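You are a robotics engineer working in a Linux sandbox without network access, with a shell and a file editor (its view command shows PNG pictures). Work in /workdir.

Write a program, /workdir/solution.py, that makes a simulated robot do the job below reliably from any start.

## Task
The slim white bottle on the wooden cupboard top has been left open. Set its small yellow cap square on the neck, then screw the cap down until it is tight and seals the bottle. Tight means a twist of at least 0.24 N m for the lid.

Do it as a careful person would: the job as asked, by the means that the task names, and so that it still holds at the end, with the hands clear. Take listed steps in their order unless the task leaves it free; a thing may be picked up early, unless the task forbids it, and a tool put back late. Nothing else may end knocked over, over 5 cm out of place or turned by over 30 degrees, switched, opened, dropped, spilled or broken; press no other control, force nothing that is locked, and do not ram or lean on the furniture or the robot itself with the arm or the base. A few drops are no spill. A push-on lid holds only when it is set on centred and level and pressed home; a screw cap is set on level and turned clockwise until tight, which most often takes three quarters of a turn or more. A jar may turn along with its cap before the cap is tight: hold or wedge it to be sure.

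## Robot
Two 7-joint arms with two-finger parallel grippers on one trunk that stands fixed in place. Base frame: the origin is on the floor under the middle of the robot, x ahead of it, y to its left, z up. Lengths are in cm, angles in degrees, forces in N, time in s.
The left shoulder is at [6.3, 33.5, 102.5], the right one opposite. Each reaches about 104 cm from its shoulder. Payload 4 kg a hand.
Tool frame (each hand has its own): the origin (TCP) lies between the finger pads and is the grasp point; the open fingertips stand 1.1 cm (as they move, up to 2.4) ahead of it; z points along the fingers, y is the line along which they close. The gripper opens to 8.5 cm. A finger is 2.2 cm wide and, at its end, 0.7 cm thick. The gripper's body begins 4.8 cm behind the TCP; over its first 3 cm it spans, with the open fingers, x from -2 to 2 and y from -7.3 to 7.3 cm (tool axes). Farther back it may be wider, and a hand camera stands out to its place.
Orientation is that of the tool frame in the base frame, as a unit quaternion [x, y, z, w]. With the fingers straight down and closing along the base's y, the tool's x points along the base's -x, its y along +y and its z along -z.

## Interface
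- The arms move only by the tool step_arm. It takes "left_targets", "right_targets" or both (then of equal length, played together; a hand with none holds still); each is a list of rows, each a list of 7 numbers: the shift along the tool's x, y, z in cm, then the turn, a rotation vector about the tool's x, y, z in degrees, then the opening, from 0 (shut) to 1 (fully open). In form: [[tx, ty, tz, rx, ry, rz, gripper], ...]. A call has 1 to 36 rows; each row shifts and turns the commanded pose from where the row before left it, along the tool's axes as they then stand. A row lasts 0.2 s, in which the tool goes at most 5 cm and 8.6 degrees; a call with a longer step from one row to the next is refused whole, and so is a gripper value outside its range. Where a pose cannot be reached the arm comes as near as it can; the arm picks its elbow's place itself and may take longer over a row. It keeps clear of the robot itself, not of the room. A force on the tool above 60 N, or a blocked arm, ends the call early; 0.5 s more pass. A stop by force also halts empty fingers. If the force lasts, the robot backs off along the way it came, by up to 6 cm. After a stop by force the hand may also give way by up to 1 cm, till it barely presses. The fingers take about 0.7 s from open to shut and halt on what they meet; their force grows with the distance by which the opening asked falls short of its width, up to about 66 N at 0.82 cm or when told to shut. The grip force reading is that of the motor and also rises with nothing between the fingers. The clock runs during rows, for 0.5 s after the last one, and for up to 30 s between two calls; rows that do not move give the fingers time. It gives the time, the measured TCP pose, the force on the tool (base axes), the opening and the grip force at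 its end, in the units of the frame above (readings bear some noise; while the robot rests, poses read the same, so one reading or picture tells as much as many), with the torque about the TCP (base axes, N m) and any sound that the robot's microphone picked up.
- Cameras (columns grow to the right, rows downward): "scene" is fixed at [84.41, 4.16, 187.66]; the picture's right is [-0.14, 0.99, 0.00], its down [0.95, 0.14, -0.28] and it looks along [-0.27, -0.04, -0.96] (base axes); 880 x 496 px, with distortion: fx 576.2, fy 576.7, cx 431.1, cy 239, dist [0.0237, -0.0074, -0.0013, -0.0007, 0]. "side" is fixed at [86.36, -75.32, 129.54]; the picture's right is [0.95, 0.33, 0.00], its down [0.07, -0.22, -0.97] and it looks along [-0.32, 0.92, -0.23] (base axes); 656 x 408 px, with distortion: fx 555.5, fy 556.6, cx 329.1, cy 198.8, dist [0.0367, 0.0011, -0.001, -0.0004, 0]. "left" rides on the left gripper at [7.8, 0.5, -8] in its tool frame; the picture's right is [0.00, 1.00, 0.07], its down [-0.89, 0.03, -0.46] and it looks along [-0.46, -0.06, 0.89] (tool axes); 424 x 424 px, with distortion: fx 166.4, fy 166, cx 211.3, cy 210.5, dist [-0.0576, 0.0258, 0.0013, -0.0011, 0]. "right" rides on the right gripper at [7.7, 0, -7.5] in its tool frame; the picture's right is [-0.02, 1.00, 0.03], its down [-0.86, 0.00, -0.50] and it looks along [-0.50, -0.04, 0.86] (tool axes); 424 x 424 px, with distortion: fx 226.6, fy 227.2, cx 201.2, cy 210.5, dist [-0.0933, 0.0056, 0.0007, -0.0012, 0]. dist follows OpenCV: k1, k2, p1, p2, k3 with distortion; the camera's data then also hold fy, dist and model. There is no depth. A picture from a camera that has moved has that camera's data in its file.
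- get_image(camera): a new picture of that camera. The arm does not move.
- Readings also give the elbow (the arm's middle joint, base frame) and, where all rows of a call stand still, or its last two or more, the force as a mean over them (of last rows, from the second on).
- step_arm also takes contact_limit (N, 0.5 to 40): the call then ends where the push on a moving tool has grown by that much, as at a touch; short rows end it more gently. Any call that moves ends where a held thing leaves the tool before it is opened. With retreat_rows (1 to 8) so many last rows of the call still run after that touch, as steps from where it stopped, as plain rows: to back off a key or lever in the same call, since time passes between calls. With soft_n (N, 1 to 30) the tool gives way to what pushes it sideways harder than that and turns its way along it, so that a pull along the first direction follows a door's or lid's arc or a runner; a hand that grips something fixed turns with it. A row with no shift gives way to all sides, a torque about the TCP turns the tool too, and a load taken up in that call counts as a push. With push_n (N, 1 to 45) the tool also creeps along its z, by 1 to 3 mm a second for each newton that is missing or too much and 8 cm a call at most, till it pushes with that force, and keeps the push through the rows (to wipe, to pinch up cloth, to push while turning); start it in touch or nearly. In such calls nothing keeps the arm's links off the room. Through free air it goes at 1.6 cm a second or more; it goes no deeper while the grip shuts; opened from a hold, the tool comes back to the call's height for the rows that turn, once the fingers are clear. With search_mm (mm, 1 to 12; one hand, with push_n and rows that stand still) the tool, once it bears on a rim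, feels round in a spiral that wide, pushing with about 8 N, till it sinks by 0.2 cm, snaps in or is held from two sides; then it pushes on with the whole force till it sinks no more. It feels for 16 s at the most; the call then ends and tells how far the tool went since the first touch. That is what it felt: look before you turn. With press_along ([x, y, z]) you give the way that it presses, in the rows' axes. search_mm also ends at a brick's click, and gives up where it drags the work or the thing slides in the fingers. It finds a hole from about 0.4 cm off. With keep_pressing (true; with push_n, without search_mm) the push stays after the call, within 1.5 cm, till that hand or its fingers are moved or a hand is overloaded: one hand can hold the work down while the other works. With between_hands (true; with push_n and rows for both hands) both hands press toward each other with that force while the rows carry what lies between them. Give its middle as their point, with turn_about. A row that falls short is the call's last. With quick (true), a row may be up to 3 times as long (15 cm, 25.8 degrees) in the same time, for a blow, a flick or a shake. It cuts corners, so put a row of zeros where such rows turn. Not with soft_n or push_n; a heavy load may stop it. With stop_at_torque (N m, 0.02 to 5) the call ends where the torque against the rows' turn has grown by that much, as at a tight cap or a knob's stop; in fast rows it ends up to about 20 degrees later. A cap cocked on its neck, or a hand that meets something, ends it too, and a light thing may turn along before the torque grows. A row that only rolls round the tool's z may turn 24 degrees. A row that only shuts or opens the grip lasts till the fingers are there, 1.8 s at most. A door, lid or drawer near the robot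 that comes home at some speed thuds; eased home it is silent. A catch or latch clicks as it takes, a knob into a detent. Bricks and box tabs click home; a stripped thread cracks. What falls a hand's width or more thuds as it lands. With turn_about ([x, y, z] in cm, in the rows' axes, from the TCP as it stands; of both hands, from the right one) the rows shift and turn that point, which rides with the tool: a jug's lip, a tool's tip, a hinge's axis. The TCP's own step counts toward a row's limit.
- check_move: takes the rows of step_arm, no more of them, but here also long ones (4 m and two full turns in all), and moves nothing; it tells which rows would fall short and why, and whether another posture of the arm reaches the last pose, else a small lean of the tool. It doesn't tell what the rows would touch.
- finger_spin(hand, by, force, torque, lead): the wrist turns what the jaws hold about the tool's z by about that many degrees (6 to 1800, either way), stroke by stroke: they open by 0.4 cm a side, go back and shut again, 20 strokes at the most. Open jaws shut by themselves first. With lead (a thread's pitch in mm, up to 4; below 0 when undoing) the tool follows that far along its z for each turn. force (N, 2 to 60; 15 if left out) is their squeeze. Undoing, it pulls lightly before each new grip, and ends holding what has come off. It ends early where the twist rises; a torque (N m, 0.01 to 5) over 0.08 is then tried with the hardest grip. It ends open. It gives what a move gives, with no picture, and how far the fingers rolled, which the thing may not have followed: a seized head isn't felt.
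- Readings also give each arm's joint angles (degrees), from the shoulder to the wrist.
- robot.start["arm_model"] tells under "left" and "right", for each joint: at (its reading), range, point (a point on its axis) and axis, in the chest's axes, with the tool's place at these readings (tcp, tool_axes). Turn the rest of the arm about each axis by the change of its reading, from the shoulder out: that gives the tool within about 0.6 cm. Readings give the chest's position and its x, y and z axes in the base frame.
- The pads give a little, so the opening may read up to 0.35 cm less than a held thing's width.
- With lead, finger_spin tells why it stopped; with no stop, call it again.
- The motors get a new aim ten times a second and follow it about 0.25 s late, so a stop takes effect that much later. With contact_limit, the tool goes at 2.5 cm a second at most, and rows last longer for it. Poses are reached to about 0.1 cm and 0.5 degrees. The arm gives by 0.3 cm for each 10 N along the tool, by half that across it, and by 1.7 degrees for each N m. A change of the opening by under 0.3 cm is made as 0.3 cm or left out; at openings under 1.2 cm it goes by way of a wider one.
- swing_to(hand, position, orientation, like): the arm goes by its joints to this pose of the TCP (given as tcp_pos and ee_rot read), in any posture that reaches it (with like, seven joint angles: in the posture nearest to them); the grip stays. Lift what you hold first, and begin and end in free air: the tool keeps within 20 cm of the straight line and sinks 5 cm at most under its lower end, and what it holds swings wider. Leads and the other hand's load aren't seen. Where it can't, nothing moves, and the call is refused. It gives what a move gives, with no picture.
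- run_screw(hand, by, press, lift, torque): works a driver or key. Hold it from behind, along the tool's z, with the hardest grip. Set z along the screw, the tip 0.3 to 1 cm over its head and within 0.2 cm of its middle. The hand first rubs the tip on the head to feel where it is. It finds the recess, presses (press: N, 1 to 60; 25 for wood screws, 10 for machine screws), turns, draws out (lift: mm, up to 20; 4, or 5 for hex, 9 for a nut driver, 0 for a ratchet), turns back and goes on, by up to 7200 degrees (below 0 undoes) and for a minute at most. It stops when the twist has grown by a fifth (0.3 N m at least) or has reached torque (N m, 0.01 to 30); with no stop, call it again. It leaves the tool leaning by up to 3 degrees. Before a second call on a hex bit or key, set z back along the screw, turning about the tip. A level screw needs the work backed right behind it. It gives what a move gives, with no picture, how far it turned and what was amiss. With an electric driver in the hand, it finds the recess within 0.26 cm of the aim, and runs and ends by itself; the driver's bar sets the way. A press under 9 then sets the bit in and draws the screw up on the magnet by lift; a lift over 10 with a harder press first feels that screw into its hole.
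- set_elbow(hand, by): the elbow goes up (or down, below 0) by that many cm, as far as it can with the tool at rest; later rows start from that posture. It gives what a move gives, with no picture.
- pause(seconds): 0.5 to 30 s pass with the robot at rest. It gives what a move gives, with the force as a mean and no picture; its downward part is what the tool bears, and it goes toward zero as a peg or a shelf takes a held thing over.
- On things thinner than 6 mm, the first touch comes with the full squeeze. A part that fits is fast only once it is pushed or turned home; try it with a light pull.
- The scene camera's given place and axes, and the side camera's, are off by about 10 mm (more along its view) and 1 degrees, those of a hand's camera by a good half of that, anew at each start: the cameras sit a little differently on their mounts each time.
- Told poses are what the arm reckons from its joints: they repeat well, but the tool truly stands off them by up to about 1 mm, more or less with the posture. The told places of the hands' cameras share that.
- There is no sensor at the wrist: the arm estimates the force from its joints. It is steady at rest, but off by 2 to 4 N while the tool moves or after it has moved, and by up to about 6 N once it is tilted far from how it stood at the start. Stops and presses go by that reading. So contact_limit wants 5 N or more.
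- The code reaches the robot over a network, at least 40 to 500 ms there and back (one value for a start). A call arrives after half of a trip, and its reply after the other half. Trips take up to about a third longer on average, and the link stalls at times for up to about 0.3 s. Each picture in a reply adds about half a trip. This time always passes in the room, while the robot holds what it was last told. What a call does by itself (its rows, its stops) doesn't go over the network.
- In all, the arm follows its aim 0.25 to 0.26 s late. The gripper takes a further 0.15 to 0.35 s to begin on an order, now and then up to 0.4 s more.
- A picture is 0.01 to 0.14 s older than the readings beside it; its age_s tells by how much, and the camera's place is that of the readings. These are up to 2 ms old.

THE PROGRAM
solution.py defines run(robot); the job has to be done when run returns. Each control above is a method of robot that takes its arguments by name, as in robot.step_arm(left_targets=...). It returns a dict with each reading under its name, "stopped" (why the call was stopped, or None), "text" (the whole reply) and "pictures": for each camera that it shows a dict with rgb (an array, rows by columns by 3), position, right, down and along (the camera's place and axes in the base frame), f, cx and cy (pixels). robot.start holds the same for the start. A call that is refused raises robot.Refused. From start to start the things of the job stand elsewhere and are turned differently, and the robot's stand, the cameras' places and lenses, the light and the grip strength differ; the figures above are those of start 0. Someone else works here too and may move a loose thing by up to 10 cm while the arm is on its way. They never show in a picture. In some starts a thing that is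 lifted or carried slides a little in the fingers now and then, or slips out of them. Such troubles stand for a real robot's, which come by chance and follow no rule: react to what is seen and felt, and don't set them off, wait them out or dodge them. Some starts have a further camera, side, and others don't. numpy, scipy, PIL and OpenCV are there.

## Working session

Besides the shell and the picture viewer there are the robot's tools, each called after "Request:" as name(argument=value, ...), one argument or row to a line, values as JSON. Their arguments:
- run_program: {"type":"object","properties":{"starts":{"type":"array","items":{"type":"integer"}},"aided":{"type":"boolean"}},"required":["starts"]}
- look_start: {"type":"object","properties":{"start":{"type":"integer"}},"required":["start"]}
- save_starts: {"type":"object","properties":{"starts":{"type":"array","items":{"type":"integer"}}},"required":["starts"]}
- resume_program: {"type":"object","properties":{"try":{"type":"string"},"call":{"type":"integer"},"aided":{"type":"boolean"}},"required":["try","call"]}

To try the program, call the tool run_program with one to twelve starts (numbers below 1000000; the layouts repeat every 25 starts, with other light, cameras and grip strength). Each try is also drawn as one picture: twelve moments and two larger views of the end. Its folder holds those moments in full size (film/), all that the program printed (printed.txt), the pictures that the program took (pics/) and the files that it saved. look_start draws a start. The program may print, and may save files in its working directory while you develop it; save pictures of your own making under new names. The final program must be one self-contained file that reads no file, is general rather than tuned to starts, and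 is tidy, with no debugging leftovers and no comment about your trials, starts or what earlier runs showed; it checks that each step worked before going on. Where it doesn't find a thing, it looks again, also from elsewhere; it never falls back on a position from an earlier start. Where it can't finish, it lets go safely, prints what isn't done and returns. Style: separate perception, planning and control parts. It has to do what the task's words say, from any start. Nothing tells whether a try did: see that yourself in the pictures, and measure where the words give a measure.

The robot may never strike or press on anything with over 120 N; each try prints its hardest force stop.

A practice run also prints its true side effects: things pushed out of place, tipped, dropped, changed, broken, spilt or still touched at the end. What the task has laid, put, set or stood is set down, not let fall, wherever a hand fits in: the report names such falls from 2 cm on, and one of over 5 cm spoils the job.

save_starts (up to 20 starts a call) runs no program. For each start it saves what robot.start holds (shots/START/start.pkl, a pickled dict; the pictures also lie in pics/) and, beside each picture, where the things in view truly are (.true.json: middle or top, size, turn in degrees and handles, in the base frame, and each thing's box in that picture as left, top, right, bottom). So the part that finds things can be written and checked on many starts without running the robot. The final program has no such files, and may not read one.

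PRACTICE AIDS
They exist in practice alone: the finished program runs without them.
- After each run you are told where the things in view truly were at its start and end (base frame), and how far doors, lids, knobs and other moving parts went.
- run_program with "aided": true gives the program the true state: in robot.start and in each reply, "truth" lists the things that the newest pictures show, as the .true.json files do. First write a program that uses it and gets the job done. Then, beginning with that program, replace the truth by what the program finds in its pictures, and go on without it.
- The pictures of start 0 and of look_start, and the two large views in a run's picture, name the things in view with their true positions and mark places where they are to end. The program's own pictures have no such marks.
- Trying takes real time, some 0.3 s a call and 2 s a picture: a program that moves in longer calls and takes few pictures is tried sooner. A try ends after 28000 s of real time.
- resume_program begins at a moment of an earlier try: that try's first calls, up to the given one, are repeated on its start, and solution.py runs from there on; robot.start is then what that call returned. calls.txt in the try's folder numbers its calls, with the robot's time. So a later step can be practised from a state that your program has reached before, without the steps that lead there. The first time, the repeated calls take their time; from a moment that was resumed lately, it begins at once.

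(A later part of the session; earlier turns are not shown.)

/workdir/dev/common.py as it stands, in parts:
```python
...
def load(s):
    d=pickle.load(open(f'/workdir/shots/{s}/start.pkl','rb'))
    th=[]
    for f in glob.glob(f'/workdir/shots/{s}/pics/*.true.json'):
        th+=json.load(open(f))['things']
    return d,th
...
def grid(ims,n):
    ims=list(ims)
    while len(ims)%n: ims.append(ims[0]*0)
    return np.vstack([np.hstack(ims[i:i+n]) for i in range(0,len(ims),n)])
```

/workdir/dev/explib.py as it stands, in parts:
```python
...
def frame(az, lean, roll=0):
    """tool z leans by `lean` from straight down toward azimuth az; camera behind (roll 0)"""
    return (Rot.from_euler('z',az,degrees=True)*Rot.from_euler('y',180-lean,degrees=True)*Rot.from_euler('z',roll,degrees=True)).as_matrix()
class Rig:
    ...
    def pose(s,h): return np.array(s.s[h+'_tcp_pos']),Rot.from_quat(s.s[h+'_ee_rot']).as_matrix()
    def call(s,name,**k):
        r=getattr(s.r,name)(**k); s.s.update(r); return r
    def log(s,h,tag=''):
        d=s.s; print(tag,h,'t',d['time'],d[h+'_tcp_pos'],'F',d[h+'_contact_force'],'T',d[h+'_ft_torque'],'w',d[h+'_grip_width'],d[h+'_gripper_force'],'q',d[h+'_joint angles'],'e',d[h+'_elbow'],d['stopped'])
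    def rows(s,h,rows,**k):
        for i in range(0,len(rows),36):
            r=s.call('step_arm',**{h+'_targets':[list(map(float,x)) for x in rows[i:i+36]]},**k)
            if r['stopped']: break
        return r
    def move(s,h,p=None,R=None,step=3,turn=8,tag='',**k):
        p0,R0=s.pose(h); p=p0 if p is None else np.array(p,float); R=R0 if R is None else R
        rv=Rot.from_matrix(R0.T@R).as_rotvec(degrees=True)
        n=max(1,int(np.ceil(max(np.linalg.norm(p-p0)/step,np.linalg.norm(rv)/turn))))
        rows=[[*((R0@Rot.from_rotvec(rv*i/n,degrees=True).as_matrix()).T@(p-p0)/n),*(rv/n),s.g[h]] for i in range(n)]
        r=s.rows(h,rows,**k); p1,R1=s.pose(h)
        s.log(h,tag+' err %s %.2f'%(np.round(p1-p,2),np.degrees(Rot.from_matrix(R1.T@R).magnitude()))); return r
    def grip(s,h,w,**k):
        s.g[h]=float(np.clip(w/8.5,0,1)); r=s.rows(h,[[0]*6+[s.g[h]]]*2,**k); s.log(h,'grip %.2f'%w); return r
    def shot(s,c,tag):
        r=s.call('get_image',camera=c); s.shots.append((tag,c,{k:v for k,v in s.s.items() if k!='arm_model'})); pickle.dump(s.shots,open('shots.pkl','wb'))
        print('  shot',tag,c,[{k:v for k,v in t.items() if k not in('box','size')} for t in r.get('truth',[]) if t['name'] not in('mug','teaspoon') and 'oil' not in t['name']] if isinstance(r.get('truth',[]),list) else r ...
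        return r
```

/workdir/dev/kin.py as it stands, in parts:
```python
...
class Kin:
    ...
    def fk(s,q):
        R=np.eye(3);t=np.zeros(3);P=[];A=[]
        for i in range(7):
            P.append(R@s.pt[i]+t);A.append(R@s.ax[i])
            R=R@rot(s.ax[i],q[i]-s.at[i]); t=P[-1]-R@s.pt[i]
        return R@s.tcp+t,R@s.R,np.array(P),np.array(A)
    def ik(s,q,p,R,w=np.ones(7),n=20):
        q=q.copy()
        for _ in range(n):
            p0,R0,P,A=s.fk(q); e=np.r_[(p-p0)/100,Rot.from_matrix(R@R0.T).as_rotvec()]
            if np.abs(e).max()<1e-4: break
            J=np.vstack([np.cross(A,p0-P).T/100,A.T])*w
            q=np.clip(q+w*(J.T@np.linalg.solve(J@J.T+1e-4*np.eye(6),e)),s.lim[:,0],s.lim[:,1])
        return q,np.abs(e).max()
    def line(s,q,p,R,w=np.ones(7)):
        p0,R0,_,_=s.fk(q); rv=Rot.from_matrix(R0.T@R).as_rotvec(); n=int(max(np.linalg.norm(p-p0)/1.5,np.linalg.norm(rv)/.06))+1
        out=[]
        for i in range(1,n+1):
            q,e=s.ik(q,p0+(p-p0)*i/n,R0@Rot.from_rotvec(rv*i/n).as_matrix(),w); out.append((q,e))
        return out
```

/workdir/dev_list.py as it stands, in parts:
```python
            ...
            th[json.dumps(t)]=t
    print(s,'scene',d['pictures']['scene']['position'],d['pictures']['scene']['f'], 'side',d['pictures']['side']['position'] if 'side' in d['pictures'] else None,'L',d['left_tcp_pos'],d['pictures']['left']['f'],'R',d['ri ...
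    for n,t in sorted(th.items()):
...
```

```bash
cd /workdir/dev; cat > sim_left.py <<'E'
from kin import *; from common import load; from explib import frame
np.set_printoptions(precision=0,suppress=True,linewidth=200)
Z=np.array([0,0,1.])
for s in range(0,25):
    d,th=load(s); K=Kin(d,'left'); b=[t for t in th if t['name'].startswith('mic')][0]; B=np.r_[b['centre'][:2],b['foot_top_z'][0]]
    az=np.degrees(np.arctan2(B[1]-33.5,B[0]-6.3)); r=np.hypot(B[1]-33.5,B[0]-6.3)
    az=np.interp(r,[55,65,90],[-70,-55,az-8])
    R=frame(az,85,180); W=np.array([60,-8,B[2]])
    ready=(np.array([60,14,114.]),frame(-35,75,180))
    q,e=K.ik(np.radians([35,12,-25,130,0,-65,-100]),*ready,w=np.array([0,1,1,1,1,1,1.]),n=100)
    sw=[K.fk(K.at+(q-K.at)*t) for t in np.linspace(0,1,20)]
    if s==0: print(np.degrees(q),e,K.fk(q)[2][3])
    path=[(B+Z*20-R[:,2]*8,R),(B+Z*7.2-R[:,2]*8,R),(B+Z*7.2,R),(W+Z*7.2,frame(-55,85,180)),(B+Z*7.2,R),(B+Z*7.2-R[:,2]*8,R),ready]
    o=[]; qs=[]
    for p,R in path:
        L=K.line(q,np.array(p,float),R); q=L[-1][0]; qs+=[x for x,_ in L]
        E=np.array([K.fk(x)[2][3] for x,_ in L]); o.append('%2.0f/%3.0f%s'%(E[:,1].max(),E[:,2].min(),'!' if max(e for _,e in L)>2e-3 else ' '))
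    print(s,B[:2],*o,np.degrees(np.min(qs,0)),np.degrees(np.max(qs,0)),'swing',np.max([f[2][3][1] for f in sw]).round(),np.min([f[0] for f in sw],0),np.max([f[0] for f in sw],0))
E
python3 sim_left.py
```

```text
[  35.    1.   34.  134.  175.   27. -175.] 0.6211474999579627 [  7.  33. 145.]
0 [88. -4.] 42/126! 47/102! 46/101  49/ 99  48/100  47/100  62/102  [ -50.    3. -105.   71.  129.   28. -175.] [ 30.  95.  27. 133. 175.  48. -80.] swing 33.0 [ 35.  15. 113.] [ 63.  46. 133.]
1 [60.  3.] 65/118! 67/103  66/102  59/100  60/100  67/101  66/105  [ -70.    1.  -97.  115.  139.    7. -175.] [ 23.  95.  23. 135. 175.  40. -80.] swing 35.0 [ 42.  18. 113.] [ 64.  45. 130.]
2 [67.  5.] 64/117! 66/102  65/101  59/ 98  60/ 99  66/101  66/104  [ -64.    2.  -98.  109.  137.   10. -175.] [ 19.  96.  18. 134. 175.  41. -79.] swing 33.0 [ 43.  16. 113.] [ 64.  44. 130.]
3 [ 57. -16.] 44/129! 45/ 98! 44/ 97  48/ 97  47/ 97  45/ 97  62/ 98  [ -47.    1. -112.  114.  126.   28. -175.] [ 33.  99.  31. 136. 175.  61. -70.] swing 33.0 [ 46.   4. 113.] [ 67.  38. 136.]
4 [72. -2.] 56/122! 57/103  56/102  51/101  51/101  57/101  61/104  [ -52.    2. -100.  101.  134.   24. -175.] [ 25.  94.  23. 133. 175.  40. -82.] swing 33.0 [ 35.  15. 113.] [ 63.  44. 130.]
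5 [ 84. -19.] 34/124! 37/101! 36/101  49/ 98  48/ 98  37/ 99  62/100  [ -49.    2. -107.   58.  128.   22. -175.] [ 33.  97.  30. 133. 175.  50. -77.] swing 33.0 [ 37.   8. 113.] [ 64.  41. 130.]
6 [ 90. -16.] 34/123! 38/103! 36/102  49/ 99  48/ 99  38/101  62/101  [ -50.    2. -105.   49.  129.   17. -175.] [ 32.  96.  30. 133. 175.  47. -80.] swing 33.0 [ 37.   6. 113.] [ 64.  39. 131.]
7 [ 86. -21.] 32/123! 35/102! 34/101  49/ 98  48/ 98  35/100  62/101  [ -50.    2. -107.   51.  128.   18. -175.] [ 33.  97.  31. 133. 175.  49. -78.] swing 33.0 [ 37.   9. 113.] [ 64.  40. 130.]
8 [ 76. -18.] 38/127! 42/103! 41/102  49/101  48/101  42/102  62/103  [ -51.    2. -105.   79.  130.   28. -175.] [ 33.  93.  30. 133. 175.  49. -81.] swing 33.0 [ 46.   3. 113.] [ 67.  39. 135.]
9 [ 84. -12.] 39/125! 43/100! 42/ 99  48/ 97  48/ 97  43/ 98  62/ 99  [ -49.    2. -108.   72.  128.   28. -175.] [ 31.  98.  29. 133. 175.  51. -76.] swing 33.0 [ 37.   7. 113.] [ 64.  40. 130.]
10 [78. 11.] 63/118! 64/102  64/102  58/ 99  59/ 99  64/101  65/103  [ -56.    3.  -99.   95.  137.   12. -175.] [ 10.  96.   9. 133. 175.  41. -79.] swing 33.0 [ 34.  16. 113.] [ 63.  48. 134.]
11 [ 88. -19.] 33/124! 36/103! 35/103  49/ 99  48/ 99  36/101  62/102  [ -50.    2. -105.   51.  129.   18. -175.] [ 33.  95.  30. 133. 175.  47. -80.] swing 33.0 [ 37.   9. 113.] [ 64.  41. 130.]
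12 [74. -4.] 54/121! 55/100  54/100  49/ 98  49/ 98  55/ 99  61/101  [ -51.    2. -103.   97.  131.   27. -175.] [ 26.  97.  24. 133. 175.  43. -79.] swing 33.0 [ 37.   7. 113.] [ 64.  40. 130.]
13 [92.  4.] 44/126! 50/103! 49/102  49/100  49/100  50/101  61/102  [ -51.    3. -104.   68.  130.   28. -175.] [ 27.  94.  25. 132. 175.  46. -81.] swing 33.0 [ 33.  18. 113.] [ 63.  49. 134.]
14 [68. -1.] 59/121! 60/102  59/102  53/100  54/100  60/101  61/104  [ -55.    2. -100.  107.  135.   22. -175.] [ 24.  94.  23. 134. 175.  40. -82.] swing 33.0 [ 34.  15. 113.] [ 63.  46. 133.]
15 [84.  4.] 53/123! 56/103  55/103  51/101  51/101  56/102  61/104  [ -52.    3. -101.   84.  134.   24. -175.] [ 24.  93.  22. 133. 175.  40. -83.] swing 33.0 [ 34.  15. 113.] [ 63.  46. 132.]
16 [78. 10.] 62/118! 64/102  63/102  58/ 99  58/ 99  64/101  64/103  [ -55.    3.  -99.   95.  136.   12. -175.] [ 12.  96.  11. 133. 175.  41. -79.] swing 33.0 [ 33.  18. 113.] [ 63.  49. 134.]
17 [81.  9.] 60/120! 62/102  61/102  56/ 99  56/ 99  62/101  62/103  [ -53.    3. -100.   91.  135.   18. -175.] [ 17.  95.  15. 133. 175.  40. -80.] swing 33.0 [ 34.  16. 113.] [ 63.  48. 135.]
18 [54.  6.] 69/115! 70/104  69/103  64/ 99  65/ 99  70/103  70/106  [  10.  -95.   15.  118.  142.  -12. -175.] [157.   1.  97. 140. 175.  41. -79.] swing 33.0 [ 33.  17. 113.] [ 63.  48. 134.]
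19 [64.  9.] 68/117! 69/105  68/103  63/101  64/101  69/104  69/107  [ -71.    2.  -95.  111.  142.   -5. -175.] [ 19.  93.  19. 134. 175.  40. -82.] swing 44.0 [ 38.  26. 113.] [ 64.  45. 127.]
20 [60.  5.] 67/117! 68/104  68/103  61/100  63/100  68/103  68/106  [ -73.    1.  -96.  115.  141.   -2. -175.] [ 23.  94.  23. 135. 175.  40. -81.] swing 33.0 [ 42.  18. 113.] [ 64.  48. 131.]
21 [72.  7.] 63/118! 65/102  64/102  59/ 99  59/ 99  65/101  65/104  [ -59.    3.  -98.  102.  137.   10. -175.] [ 14.  96.  14. 133. 175.  41. -79.] swing 35.0 [ 32.  20. 113.] [ 62.  49. 134.]
22 [68.  3.] 62/118! 63/102  62/101  57/ 98  57/ 98  63/100  64/103  [ -60.    2. -100.  108.  135.   16. -175.] [ 19.  97.  18. 134. 175.  41. -79.] swing 33.0 [ 36.  12. 113.] [ 63.  42. 129.]
23 [89.  8.] 52/123! 56/101! 55/101  51/ 99  51/ 99  56/100  61/102  [ -51.    3. -103.   79.  131.   27. -175.] [ 23.  96.  21. 132. 175.  43. -81.] swing 33.0 [ 34.  16. 113.] [ 63.  47. 131.]
24 [63.  2.] 63/119! 65/102  64/101  57/100  58/100  65/101  65/104  [ -65.    2.  -98.  114.  137.   15. -175.] [ 22.  95.  21. 134. 175.  40. -80.] swing 35.0 [ 42.  19. 113.] [ 64.  46. 130.]
```

```bash
cd /workdir/dev; sed -i 's/\[35,12,-25,130,0,-65,-100\]/[35,8,-35,135,-40,-45,50]/' sim_left.py; python3 sim_left.py | awk 'NR<5 || NR==8 || NR>18'
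```

```text
[ 35.  10.  37. 126.  56. -46. -43.] 1.703330017716752e-05 [ 13.  29. 144.]
0 [88. -4.] 28/133  15/125  12/121  12/121  12/121  12/122  29/126  [ 35.  11.  29.  74.  18. -82. -44.] [ 44.  64.  40. 126.  56. -45. -27.] swing 32.0 [ 35.  14. 114.] [ 67.  23. 120.]
1 [60.  3.] 29/140  27/131  25/130  20/130  21/130  25/130  29/133  [  15.   11.   20.  117.   32. -100.  -43.] [ 37.  49.  38. 130.  69. -46. -18.] swing 35.0 [ 42.  14. 111.] [ 67.  24. 116.]
2 [67.  5.] 28/138  26/130  24/128  21/129  21/128  25/129  29/131  [ 15.  11.  20. 111.  32. -96. -43.] [ 37.  52.  38. 128.  63. -46. -21.] swing 33.0 [ 43.  14. 111.] [ 68.  23. 115.]
6 [ 90. -16.] 28/129  12/121  10/115  11/116  10/115   9/116  28/122  [ 36.  11.  29.  51.  20. -83. -50.] [ 44.  72.  40. 126.  57. -34. -27.] swing 29.0 [ 37.   6. 112.] [ 67.  18. 115.]
17 [81.  9.] 28/136  24/128  22/125  20/126  20/125  23/126  29/129  [ 19.  11.  23.  93.  32. -81. -46.] [ 40.  57.  38. 126.  56. -46. -23.] swing 32.0 [ 34.  14. 114.] [ 67.  25. 123.]
18 [54.  6.] 30/139  30/130  29/130  24/130  25/130  30/130  29/132  [   7.   11.   17.  117.   32. -106.  -44.] [ 36.  49.  39. 130.  84. -46. -14.] swing 33.0 [ 33.  14. 114.] [ 66.  26. 121.]
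19 [64.  9.] 29/139  29/130  29/130  24/130  25/130  29/130  29/132  [   8.   11.   19.  113.   33. -101.  -44.] [ 37.  50.  38. 128.  74. -46. -21.] swing 44.0 [ 38.  14. 106.] [ 66.  26. 116.]
20 [60.  5.] 29/140  28/131  27/130  22/130  23/130  28/130  29/132  [  11.   11.   19.  117.   33. -102.  -43.] [ 37.  49.  38. 129.  75. -46. -19.] swing 32.0 [ 42.  14. 112.] [ 68.  26. 116.]
21 [72.  7.] 28/137  26/129  24/127  21/128  22/127  25/128  29/131  [ 16.  10.  21. 104.  32. -91. -43.] [ 38.  53.  38. 126.  59. -46. -22.] swing 35.0 [ 32.  14. 114.] [ 66.  26. 122.]
22 [68.  3.] 28/138  25/130  22/128  19/128  19/128  23/129  29/131  [ 20.  10.  21. 110.  32. -93. -43.] [ 38.  52.  37. 127.  58. -46. -22.] swing 31.0 [ 36.  12. 111.] [ 66.  20. 115.]
23 [89.  8.] 28/134  20/126  18/122  17/123  17/122  18/123  29/127  [ 26.  11.  27.  81.  24. -82. -46.] [ 42.  62.  39. 126.  56. -46. -26.] swing 33.0 [ 34.  14. 114.] [ 66.  24. 118.]
24 [63.  2.] 28/140  26/131  23/130  19/130  20/130  23/130  29/133  [ 19.  11.  21. 116.  32. -96. -43.] [ 38.  49.  37. 130.  62. -46. -21.] swing 35.0 [ 42.  14. 111.] [ 67.  25. 116.]
```

```bash
cd /workdir; python3 - <<'E'
s=open('dev/explib.py').read()
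i=s.index("        print('  shot'")
s=s[:i]+'''        print('  shot',tag,c,s.tr(r))
        return r
    def tr(s,r):
        return [{k:v for k,v in t.items() if k not in('box','size','name')} for t in r.get('truth',[]) if t['name'][:3]=='mic' or (t['name']=='lid' and t.get('size',[3])[0]>2.6)]
'''
s=s.replace("d['stopped'])","(d['stopped'] or '')[:110])")
open('dev/explib.py','w').write(s)
E
cat dev/explib.py > solution.py; cat >> solution.py <<'E'
def extra(r): return [l for l in r['text'].split('\n') if not l.startswith(('left_','right_','chest','time'))]
def run(robot):
    g=Rig(robot)
    B=np.array([87.6,-4.3,91.1]); C=np.array([75.5,-13.3,91.1]); Z=np.array([0,0,1.]); W=np.array([60,-12,91.1])
    print(robot.check_move(right_targets=[[-20,0,0,0,0,0,1],[-40,0,0,0,0,0,1]]))
    r=g.call('swing_to',hand='left',position=[58,14,118],orientation=Rot.from_matrix(frame(-35,70,180)).as_quat().tolist(),like=[35,10,37,126,56,-46,-43]); g.log('left'); print(extra(r))
    g.shot('left','ready')
    g.move('right',[48,-20,120],frame(5,35),tag='survey'); g.shot('right','survey')
    R=frame(0,20)
    g.move('right',C+Z*2.6-R[:,2]*8,R,tag='pre'); g.grip('right',5.5); g.shot('right','pre')
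    g.move('right',C+Z*2.8,R,tag='near'); g.grip('right',2.5)
    p,_=g.pose('right'); g.move('right',p+Z*.8,tag='lift'); g.move('right',p+Z*.8+W-C,step=1.5); g.move('right',p+W-C,step=.2); g.grip('right',5.5)
    g.move('right',W+Z*6,frame(-90,0)); g.shot('right','pre2')
    g.move('right',W+Z*2.8,tag='up'); g.grip('right',2.5); g.shot('right','held2'); g.grip('right',5.5)
    g.move('right',None,frame(0,0)); g.grip('right',2.3); g.shot('right','held3')
    g.move('right',[57,-25,110]); g.shot('right','park')
    R=frame(-30,85,180)
    g.move('left',B+Z*20-R[:,2]*8,R); g.shot('left','high')
    g.move('left',B+Z*7.2-R[:,2]*8,R); g.shot('left','pre')
    g.move('left',B+Z*7.2,R,step=1); g.shot('left','at'); g.grip('left',4.45); g.shot('left','held')
    g.move('left',B+Z*7.8,R); g.move('left',W+Z*7.8,frame(-55,85,180),step=1.2); g.shot('left','overW');g.move('left',W+Z*7.2,frame(-55,85,180),step=.1);g.shot('left','atW')
    g.move('right',W+Z*17.5,frame(0,0)); 
    for c in('left','right','scene','side'): g.shot(c,'hover')
    for t in (.5,.5,.5,2,2,2,5,5,5):
        r=g.call('pause',seconds=t); print(t,r['right_ft_torque'],r['right_contact_force'],r['left_ft_torque'],r['left_contact_force'],extra(r))
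E
```

```text
(no output)
```

Request:
run_program(
  starts=[0],
  aided=true,
)

```text
start 0: the program ran to its end; ended at 90 s after 52 calls; force stops 0; side effects: nail remover is still touched; nail remover/cap is still touched; picture: runs/004_start0/film.png
truly, at the start (base frame, cm): micellar water bottle middle [87.6, -4.3, 97.8], turned -103.0 degrees; teaspoon middle [65.6, -31.9, 91.8], turned 155.0 degrees; mug middle [65.2, -46.9, 95.9], turned -147.0 degrees; lid middle [75.5, -13.3, 92.0], turned 133.0 degrees
truly, at the end (base frame, cm): micellar water bottle middle [60.1, -11.9, 97.8], turned -129.0 degrees; lid middle [60.0, -12.0, 106.7], turned 133.0 degrees; teaspoon middle [65.6, -31.9, 91.8], turned 155.0 degrees; mug middle [65.2, -46.9, 95.9], turned -147.0 degrees; teapot lid middle [88.8, -35.8, 104.0], turned -164.0 degrees; teapot middle [89.2, -35.7, 97.1], turned -164.0 degrees; lid middle [95.9, 4.4, 98.6], turned -135.0 degrees; oil dropper bottle middle [95.9, 4.4, 95.1], turned -135.0 degrees; lid middle [97.3, 10.2, 98.6], turned -130.0 degrees; oil dropper bottle middle [97.3, 10.2, 95.1], turned -130.0 degrees
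truly, parts that move: scent diffuser mist key slides from 0 (shut) to 2 (open) mm: -0 at the start, -0 to -0 on the way, -0 at the end; scent diffuser lid turns from 0 (shut) to 80 (open) degrees: -0 at the start, -0 to -0 on the way, -0 at the end
42.1, -22.6] e [38.4, 15.59, 122.9] 
 err [-0.03 -0.05  0.2 ] 0.22 left t 57.7 [59.97, -12.05, 99.1] F [-0.7, 1.1, -0.6] T [0.01, 0.34, 0.19] w 4.52 2.4 q [34.7, 46.5, 9.0, 113.6, 28.7, -69.7, -15.3] e [31.51, 16.0, 131.38] 
  shot overW left [{'centre': [60.1, -11.9, 98.4], 'yaw': -129.0, 'tilt': 0, 'foot_top_z': [91.7, 105.1]}, {'centre': [56.9, -24.9, 108.1], 'yaw': 133.0, 'tilt': 0, 'foot_top_z': [107.2, 109.0]}]
 err [ 0.06 -0.04  0.18] 0.22 left t 60.2 [60.06, -12.04, 98.48] F [-2.2, 1.5, 3.5] T [0.14, 0.19, 0.27] w 4.52 2.5 q [34.5, 47.6, 8.8, 113.4, 28.6, -70.6, -14.9] e [31.89, 15.8, 130.79] 
  shot atW left [{'centre': [60.1, -11.9, 97.8], 'yaw': -129.0, 'tilt': 0, 'foot_top_z': [91.1, 104.5]}, {'centre': [56.9, -24.9, 108.1], 'yaw': 133.0, 'tilt': 0, 'foot_top_z': [107.2, 109.0]}]
 err [ 0.01 -0.05  0.  ] 0.23 right t 61.9 [60.01, -12.05, 108.6] F [-1.2, 0.1, -0.1] T [-0.2, -0.24, 0.15] w 2.73 25.2 q [5.2, 46.8, -53.3, 40.5, 37.0, 103.8, 142.2] e [36.2, -31.02, 131.72] 
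  shot hover left [{'centre': [60.1, -11.9, 97.8], 'yaw': -129.0, 'tilt': 0, 'foot_top_z': [91.1, 104.5]}, {'centre': [60.0, -12.0, 106.7], 'yaw': 133.0, 'tilt': 0, 'foot_top_z': [105.8, 107.6]}]
  shot hover right [{'centre': [60.1, -11.9, 97.8], 'yaw': -129.0, 'tilt': 0, 'foot_top_z': [91.1, 104.4]}, {'centre': [59.9, -12.0, 106.7], 'yaw': 133.0, 'tilt': 0, 'foot_top_z': [105.8, 107.6]}]
  shot hover scene [{'centre': [60.1, -11.9, 97.8], 'yaw': -129.0, 'tilt': 0, 'foot_top_z': [91.1, 104.4]}, {'centre': [60.0, -12.0, 106.7], 'yaw': 133.0, 'tilt': 0, 'foot_top_z': [105.8, 107.6]}]
  shot hover side [{'centre': [60.1, -11.9, 97.8], 'yaw': -129.0, 'tilt': 0, 'foot_top_z': [91.1, 104.4]}, {'centre': [60.0, -12.0, 106.7], 'yaw': 133.0, 'tilt': 0, 'foot_top_z': [105.8, 107.6]}]
0.5 [-0.24, -0.27, 0.08] [-1.5, 0.2, -0.3] [0.14, 0.2, 0.3] [-2.3, 1.2, 3.9] []
0.5 [-0.23, -0.28, 0.09] [-1.5, 0.2, -0.3] [0.14, 0.2, 0.3] [-2.4, 1.3, 3.8] []
0.5 [-0.25, -0.27, 0.1] [-1.6, 0.3, -0.3] [0.13, 0.19, 0.3] [-2.2, 1.3, 3.7] []
2 [-0.27, -0.27, 0.09] [-1.6, 0.3, -0.3] [0.13, 0.21, 0.28] [-2.3, 1.4, 3.9] []
2 [-0.24, -0.27, 0.09] [-1.5, 0.3, -0.4] [0.13, 0.2, 0.31] [-2.3, 1.1, 3.8] []
2 [-0.25, -0.27, 0.09] [-1.5, 0.3, -0.4] [0.13, 0.19, 0.28] [-2.2, 1.3, 3.8] []
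5 [-0.24, -0.27, 0.09] [-1.5, 0.3, -0.4] [0.12, 0.19, 0.28] [-2.1, 1.3, 3.7] []
5 [-0.24, -0.26, 0.09] [-1.4, 0.3, -0.4] [0.12, 0.19, 0.3] [-2.1, 1.1, 3.7] []
5 [-0.26, -0.26, 0.09] [-1.4, 0.4, -0.4] [0.12, 0.17, 0.26] [-1.9, 1.1, 3.7] []
```

```bash
cd /workdir; head -3 runs/004_start0/printed.txt | cut -c1-700; grep "left t" runs/004_start0/printed.txt | cut -c1-200 | tail -7; tail -12 runs/004_start0/calls.txt | head -4 | cut -c1-150; cd dev; cat > show.py <<'E'
import sys; from common import *
S=pickle.load(open(f'/workdir/runs/{sys.argv[1]}/shots.pkl','rb'))
ims=[]
for i,(tag,c,d) in enumerate(S):
    if len(sys.argv)>2 and str(i) not in sys.argv[2:]: continue
    im=d['pictures'][c]['rgb'][...,::-1]; h,w=im.shape[:2]
    im=cv2.resize(im[:,(w-h)//2:(w+h)//2],(424,424)).copy(); cv2.putText(im,f'{i} {tag} {c}',(5,15),0,.5,(0,0,255),1); ims.append(im)
cv2.imwrite('/tmp/o.png',grid(ims,min(4,len(ims))))
E
python3 show.py 004_start0 0 1 2 3 5 7 8 9 10 12 13 14 15 16
```

```text
{'stopped': None, 'text': 'right hand would fall short: row 2 (row 2: joint 6 at its end (1 is at the shoulder); short by 37.6 cm and 0.0 degrees; no clear posture reaches the last pose from here)', 'right hand would fall short': 'row 2 (row 2: joint 6 at its end (1 is at the shoulder); short by 37.6 cm and 0.0 degrees; no clear posture reaches the last pose from here)', 'truth': [{'name': 'micellar water bottle', 'centre': [87.6, -4.3, 97.8], 'size': [4.8, 4.8, 13.3], 'yaw': -103.0, 'tilt': 0, 'foot_top_z': [91.1, 104.4]}, {'name': 'teaspoon', 'centre': [65.6, -31.9, 91.8], 'size': [14.0, 2.9, 1.4], 'yaw': 155.0, 'tilt': 0, 'foot_top_z': [91.1, 92.6], 'handles': [[67.3, -32.7, 91.8]]}, {'na
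 left t 11.8 [58.01, 14.03, 118.04] F [-1.1, 0.8, 1.2] T [0.13, 0.34, 0.22] w 8.53 0.0 q [14.7, 1.3, 10.5, 119.2, 76.0, -29.7, -62.6] e [7.21, 33.29, 144.49] 
[]
 err [-0.08 -0.05 -0.12] 0.33 left t 44.9 [80.62, -0.37, 111.68] F [-1.5, 0.4, 1.4] T [0.24, 0.26, 0.24] w 8.53 0.0 q [29.6, 40.5, 15.1, 90.4, 20.3, -38.9, -25.3] e [30.21, 19.9, 134.31] 
 err [-0.03  0.12 -0.06] 0.33 left t 46.6 [80.67, -0.2, 98.94] F [-1.5, 0.8, 0.8] T [0.19, 0.2, 0.07] w 8.53 0.0 q [30.1, 53.6, 16.3, 93.4, 13.3, -53.8, -20.5] e [35.69, 16.5, 127.3] 
 err [ 0.09 -0.05  0.07] 0.32 left t 49.1 [87.69, -4.35, 98.37] F [-0.5, -0.1, 1.1] T [0.13, 0.3, 0.09] w 8.53 0.1 q [29.2, 61.0, 14.9, 74.0, 13.9, -41.6, -22.7] e [38.5, 15.51, 122.71] 
grip 4.45 left t 51.5 [87.63, -4.36, 98.45] F [-0.8, -0.2, 1.8] T [0.16, 0.36, 0.22] w 4.52 2.5 q [29.4, 61.1, 15.1, 74.1, 13.5, -42.1, -22.3] e [38.38, 15.41, 122.7] stopped in row 2 (left hand): the
 err [ 0.01  0.06 -0.09] 0.23 left t 52.3 [87.61, -4.24, 98.81] F [-0.9, 0.3, -0.3] T [0.24, 0.08, 0.15] w 4.52 2.6 q [29.1, 60.7, 14.8, 74.3, 13.7, -42.1, -22.6] e [38.4, 15.59, 122.9] 
 err [-0.03 -0.05  0.2 ] 0.22 left t 57.7 [59.97, -12.05, 99.1] F [-0.7, 1.1, -0.6] T [0.01, 0.34, 0.19] w 4.52 2.4 q [34.7, 46.5, 9.0, 113.6, 28.7, -69.7, -15.3] e [31.51, 16.0, 131.38] 
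 err [ 0.06 -0.04  0.18] 0.22 left t 60.2 [60.06, -12.04, 98.48] F [-2.2, 1.5, 3.5] T [0.14, 0.19, 0.27] w 4.52 2.5 q [34.5, 47.6, 8.8, 113.4, 28.6, -70.6, -14.9] e [31.89, 15.8, 130.79] 
41 62.1 s get_image
42 62.2 s get_image
43 62.4 s get_image
44 63.5 s pause
```

View /tmp/o.png

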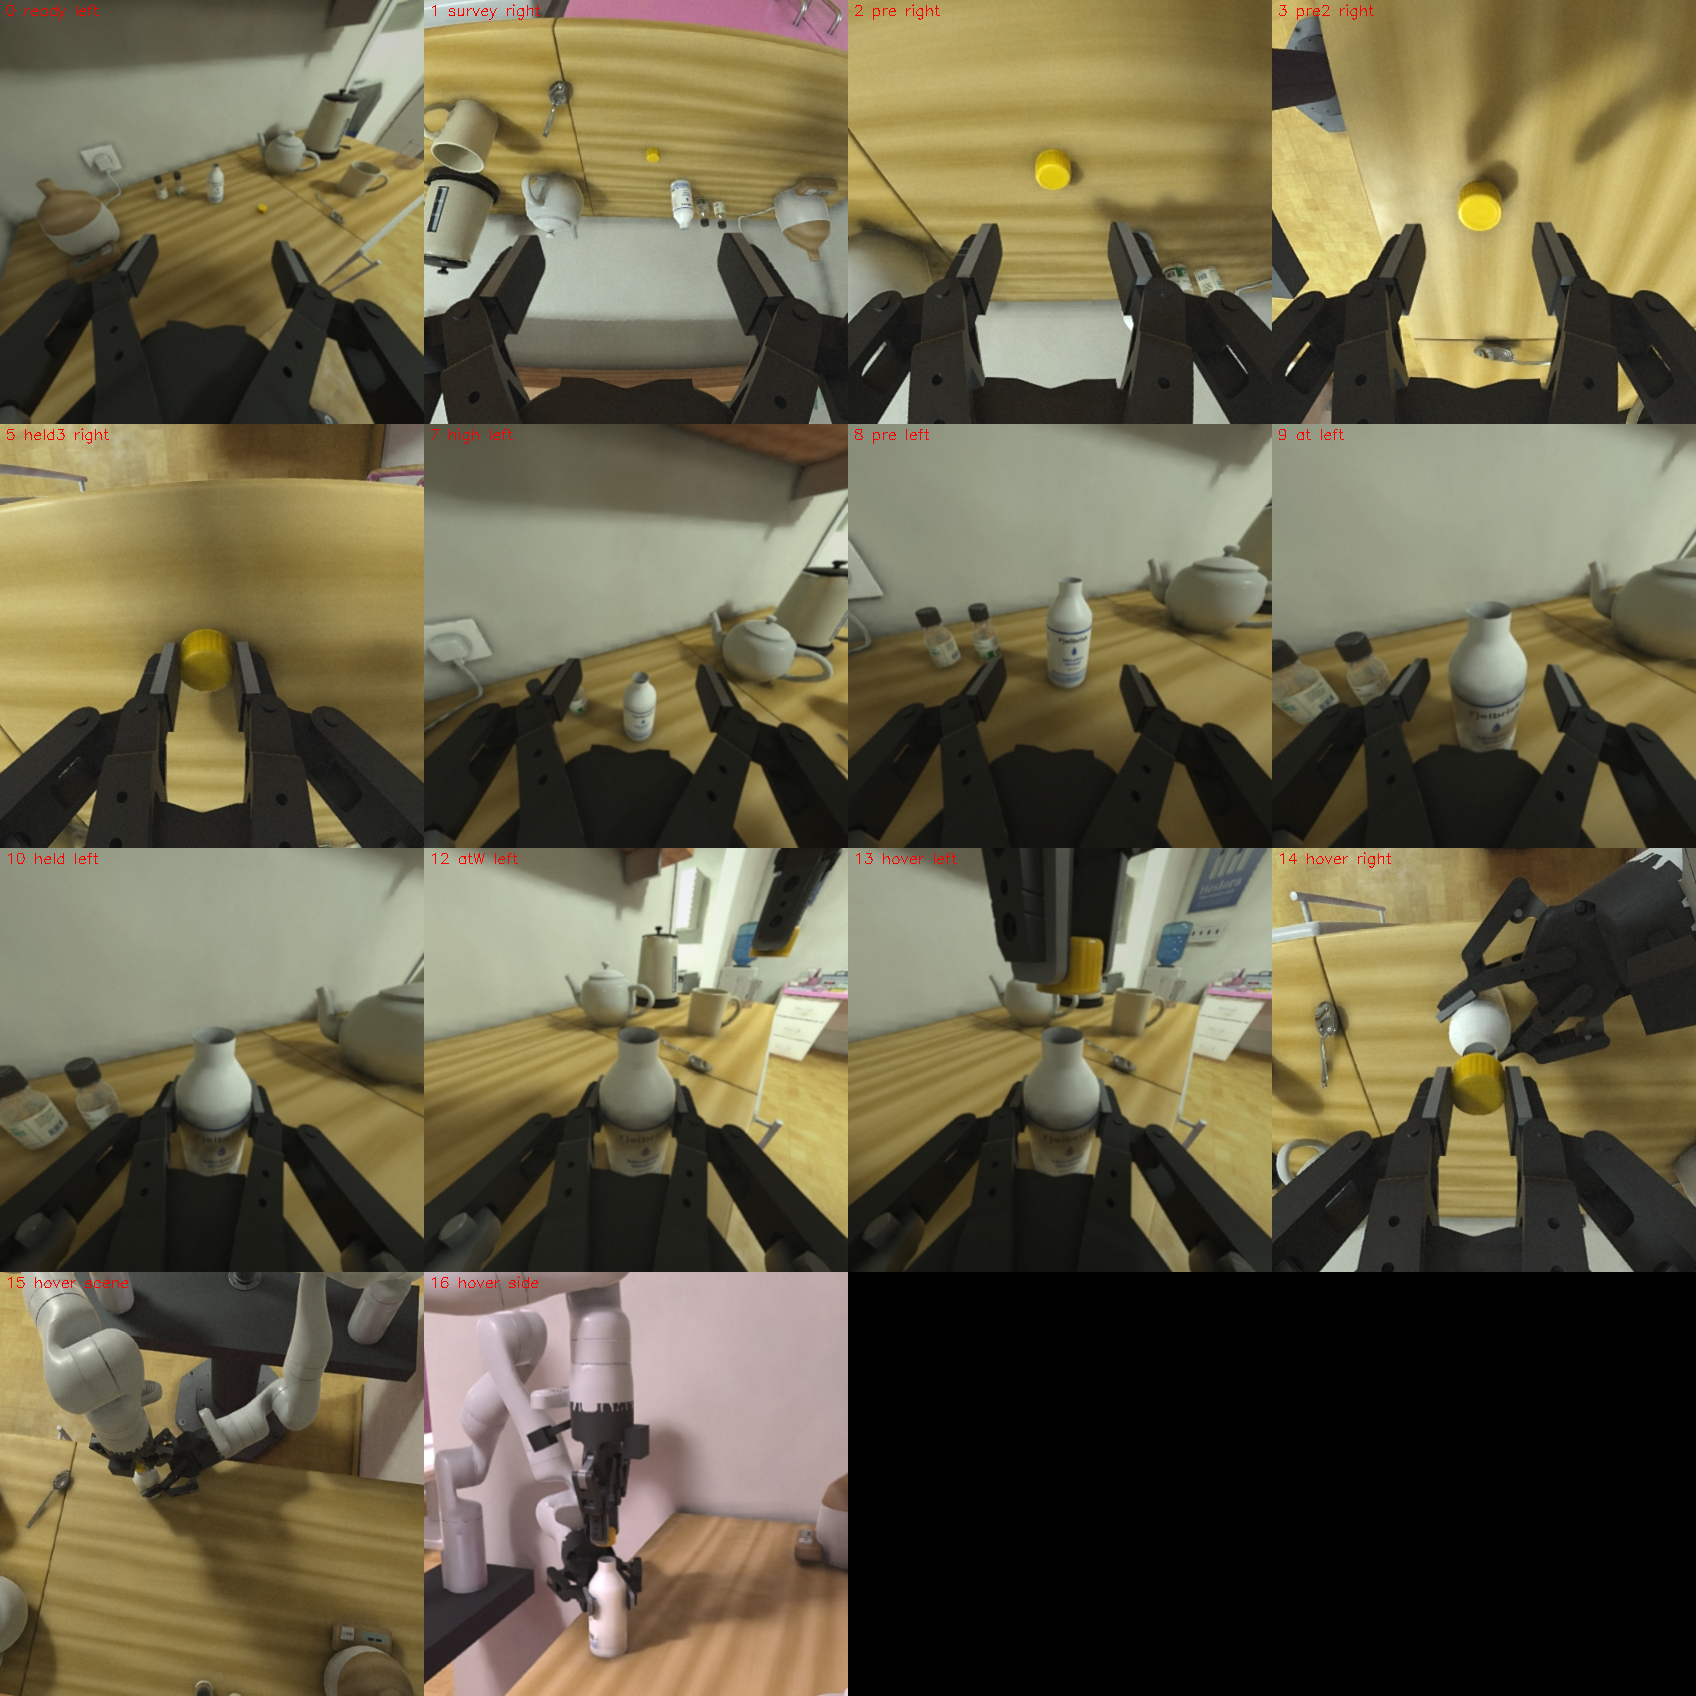

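```bash
cd /workdir; grep "grip 4.45" runs/004_start0/printed.txt | cut -c150-; cat dev/explib.py > solution.py; cat >> solution.py <<'E'
def extra(r): return [l for l in r['text'].split('\n') if not l.startswith(('left_','right_','chest','time'))]
def run(robot):
    g=Rig(robot); g.g['right']=2.3/8.5
    Z=np.array([0,0,1.]); W=np.array([60,-12,91.1])
    def st(tag,r):
        print(tag,extra(r)); r=g.call('pause',seconds=.5); print('   ',r['time'],r['right_tcp_pos'],r['right_joint angles'][6],'T',r['right_ft_torque'],r['right_contact_force'],'L',r['left_ft_torque'],r['left_contact_force'],r['left_grip_width'],r['left_gripper_force'],'R',r['right_grip_width'],r['right_gripper_force'],[(t['centre'],t['yaw'],t['tilt']) for t in g.tr(r)])
    g.log=lambda *a:None
    for w in(4.1,3.8): st(w,g.grip('left',w))
    st('down',g.move('right',W+Z*14,step=.1,contact_limit=6)); g.shot('left','on')
    for i in range(12):
        r=g.rows('right',[[0,0,0,0,0,5,g.g['right']]]*4,push_n=6); st('turn',r)
        if i%4==3: g.shot('left','turn')
E
```

```text
38, 15.41, 122.7] stopped in row 2 (left hand): the held thing left the tool; the commanded pose is now the measured one
```

Request:
resume_program(
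  try="004_start0",
  call=44,
  aided=true,
)

```text
start 0: the program ran to its end; ended at 104 s after 34 calls; force stops 0; side effects: nail remover is still touched; nail remover/cap is still touched; picture: runs/005_start0/film.png
truly, at the start (base frame, cm): micellar water bottle middle [87.6, -4.3, 97.8], turned -103.0 degrees; teaspoon middle [65.6, -31.9, 91.8], turned 155.0 degrees; mug middle [65.2, -46.9, 95.9], turned -147.0 degrees; lid middle [75.5, -13.3, 92.0], turned 133.0 degrees
truly, at the end (base frame, cm): micellar water bottle middle [60.1, -11.9, 97.8], turned -129.0 degrees; lid middle [60.1, -11.9, 104.0], turned -107.0 degrees; teaspoon middle [65.6, -31.9, 91.8], turned 155.0 degrees; mug middle [65.2, -46.9, 95.9], turned -147.0 degrees; teapot lid middle [88.8, -35.8, 104.0], turned -164.0 degrees; teapot middle [89.2, -35.7, 97.1], turned -164.0 degrees; lid middle [95.9, 4.4, 98.6], turned -135.0 degrees; oil dropper bottle middle [95.9, 4.4, 95.1], turned -135.0 degrees; lid middle [97.3, 10.2, 98.6], turned -130.0 degrees; oil dropper bottle middle [97.3, 10.2, 95.1], turned -130.0 degrees
truly, parts that move: scent diffuser mist key slides from 0 (shut) to 2 (open) mm: -0 at the start, -0 to -0 on the way, -0 at the end; scent diffuser lid turns from 0 (shut) to 80 (open) degrees: -0 at the start, -0 to -0 on the way, -0 at the end
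] L [0.14, 0.21, 0.31] [-2.8, -0.6, 0.4] 4.29 33.8 R 2.73 24.6 [([60.1, -12.0, 97.8], -129.0, 0), ([60.1, -11.9, 104.1], 33.0, 0)]
turn ["right joints allow a turn about the tool's z of: [220.0, -160.0]"]
    89.0 [60.02, -11.98, 106.01] 29.2 T [-0.1, -0.45, -0.02] [0.3, 1.2, 4.3] L [0.18, 0.23, 0.36] [-2.7, -0.7, 0.3] 4.29 33.4 R 2.73 25.1 [([60.1, -12.0, 97.8], -129.0, 0), ([60.1, -11.9, 104.1], 14.0, 0)]
turn ["right joints allow a turn about the tool's z of: [200.0, -180.0]"]
    91.4 [60.02, -11.96, 105.99] 10.5 T [-0.22, -0.48, -0.02] [-0.3, 1.0, 3.7] L [0.13, 0.08, 0.38] [-2.8, -0.8, 0.1] 4.29 33.7 R 2.73 25.1 [([60.1, -12.0, 97.8], -129.0, 0), ([60.1, -11.9, 104.1], -7.0, 0)]
turn ["right joints allow a turn about the tool's z of: [180.0, -200.0]"]
    93.8 [60.05, -11.94, 105.96] -7.9 T [-0.23, -0.36, 0.11] [-2.0, 0.5, 5.3] L [0.29, 0.29, 0.39] [-1.9, -0.7, 0.3] 4.29 33.4 R 2.73 24.8 [([60.1, -11.9, 97.8], -129.0, 0), ([60.1, -11.9, 104.1], -26.0, 0)]
  shot turn left [{'centre': [60.1, -11.9, 97.8], 'yaw': -129.0, 'tilt': 0, 'foot_top_z': [91.1, 104.5]}, {'centre': [60.1, -11.9, 104.1], 'yaw': -26.0, 'tilt': 0, 'foot_top_z': [103.2, 105.0]}]
turn ["right joints allow a turn about the tool's z of: [160.0, -220.0]"]
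    96.4 [60.02, -11.96, 105.94] -26.6 T [-0.24, -0.14, 0.02] [1.2, 1.3, 6.1] L [0.22, 0.09, 0.33] [-2.7, -0.6, -0.4] 4.29 33.8 R 2.73 24.5 [([60.1, -12.0, 97.8], -129.0, 0), ([60.1, -11.9, 104.0], -47.0, 0)]
turn ["right joints allow a turn about the tool's z of: [140.0, -240.0]"]
    98.9 [60.05, -11.97, 105.91] -45.0 T [-0.25, -0.35, 0.03] [-1.0, 1.0, 6.1] L [0.23, 0.26, 0.25] [-2.2, -0.5, -0.4] 4.29 34.1 R 2.73 24.6 [([60.1, -12.0, 97.8], -129.0, 0), ([60.1, -11.9, 104.0], -67.0, 0)]
turn ["right joints allow a turn about the tool's z of: [120.0, -260.0]"]
    101.3 [60.02, -11.94, 105.9] -63.7 T [-0.09, -0.32, 0.12] [0.5, 1.1, 5.5] L [0.13, 0.24, 0.07] [-2.7, -0.2, -0.2] 4.29 33.9 R 2.73 24.4 [([60.1, -11.9, 97.8], -129.0, 0), ([60.1, -11.9, 104.0], -87.0, 0)]
turn ["right joints allow a turn about the tool's z of: [100.0, -280.0]"]
    103.7 [60.04, -11.94, 105.87] -82.2 T [-0.27, -0.31, 0.03] [0.4, 1.0, 5.7] L [0.29, 0.29, 0.17] [-2.8, -0.6, 0.0] 4.29 33.2 R 2.73 24.5 [([60.1, -11.9, 97.8], -129.0, 0), ([60.1, -11.9, 104.0], -107.0, 0)]
  shot turn left [{'centre': [60.1, -11.9, 97.8], 'yaw': -129.0, 'tilt': 0, 'foot_top_z': [91.1, 104.5]}, {'centre': [60.1, -11.9, 104.0], 'yaw': -107.0, 'tilt': 0, 'foot_top_z': [103.1, 104.9]}]
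```

```bash
cd /workdir; grep -v "^turn\|shot" runs/005_start0/printed.txt | head -10 | cut -c1-220; tail -1 runs/005_start0/calls.txt; cat dev/explib.py > solution.py; cat >> solution.py <<'E'
def extra(r): return [l for l in r['text'].split('\n') if not l.startswith(('left_','right_','chest','time','right joints'))]
def run(robot):
    g=Rig(robot); g.g['right']=2.3/8.5
    def st(tag,r):
        e=extra(r); r=g.call('pause',seconds=.5); print(tag,r['right_tcp_pos'][2],'%.1f'%np.degrees(np.arctan2(*-g.pose('right')[1][1::-1,0])),'T',r['right_ft_torque'][2],r['right_contact_force'],'L',r['left_ft_torque'][2],'R',r['right_grip_width'],r['right_gripper_force'],[(t['centre'][2],t['yaw'],t['tilt']) for t in g.tr(r)],*e)
    g.log=lambda *a:None
    st('open',g.grip('right',3.8))
    st('back',g.rows('right',[[0,0,0,0,0,-20,g.g['right']]]*10))
    st('shut',g.grip('right',2.0))
    for i in range(24):
        r=g.rows('right',[[0,0,0,0,0,2,g.g['right']]]*5,push_n=6); st('turn',r)
    g.shot('left','turn')
E
```

```text
4.1 ["left joints allow a turn about the tool's z of: [310.0, -330.0]"]
    66.0 [59.99, -11.99, 108.62] 142.2 T [-0.23, -0.27, 0.09] [-1.5, 0.2, -0.3] L [0.1, 0.22, 0.28] [-2.3, 1.4, 4.6] 4.35 15.3 R 2.73 24.6 [([60.1, -11.9, 97.8], -129.0, 0), ([60.0, -12.0, 106.7], 133.0, 0)]
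3.8 ["left joints allow a turn about the tool's z of: [310.0, -330.0]"]
    68.4 [59.99, -11.99, 108.62] 142.2 T [-0.25, -0.27, 0.09] [-1.5, 0.3, -0.3] L [0.16, 0.22, 0.31] [-2.4, 1.2, 4.8] 4.29 33.4 R 2.73 24.5 [([60.1, -11.9, 97.8], -129.0, 0), ([60.0, -12.0, 106.7], 133.0, 0)]
down ["right joints allow a turn about the tool's z of: [340.0, -40.0]", "stopped in row 19 (right hand): the force on the tool changed by as much as was asked; the commanded pose now lies on the row's line, as far along
    73.9 [59.99, -11.97, 107.25] 141.3 T [-0.13, -0.17, 0.1] [-1.1, 0.1, 0.5] L [0.08, 0.2, 0.29] [-1.6, 0.6, 1.1] 4.29 33.4 R 2.73 24.8 [([60.1, -11.9, 97.8], -129.0, 0), ([59.9, -11.9, 105.3], 133.0, 0)]
    76.5 [60.04, -11.99, 106.84] 122.4 T [-0.05, -0.37, -0.02] [-1.5, -0.4, -0.2] L [0.1, 0.32, 0.36] [-2.2, 0.8, 0.9] 4.29 33.1 R 2.73 24.2 [([60.1, -11.9, 97.8], -129.0, 0), ([60.0, -12.0, 104.9], 113.0, 0)]
    78.9 [60.07, -11.96, 106.12] 103.5 T [-0.2, -0.31, 0.07] [1.0, 1.0, 0.2] L [0.28, -0.01, 0.27] [-4.0, 0.2, 0.9] 4.29 33.4 R 2.73 25.1 [([60.1, -12.0, 97.8], -129.0, 1), ([60.0, -11.9, 104.2], 94.0, 1)]
    81.4 [60.06, -11.98, 106.1] 84.7 T [-0.01, -0.33, 0.03] [0.7, 0.1, 5.5] L [0.29, 0.08, 0.29] [-3.4, -0.7, 0.3] 4.29 33.1 R 2.73 24.8 [([60.1, -12.0, 97.8], -129.0, 1), ([60.0, -11.9, 104.2], 73.0, 1)]
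    83.8 [60.03, -11.98, 106.06] 66.3 T [-0.19, -0.57, 0.01] [-0.4, 0.3, 6.4] L [0.13, 0.19, 0.28] [-2.8, -0.7, 0.3] 4.29 33.4 R 2.73 25.0 [([60.1, -11.9, 97.8], -129.0, 0), ([60.1, -11.9, 104.2], 54.0, 0)]
78 103.8 s get_image
```

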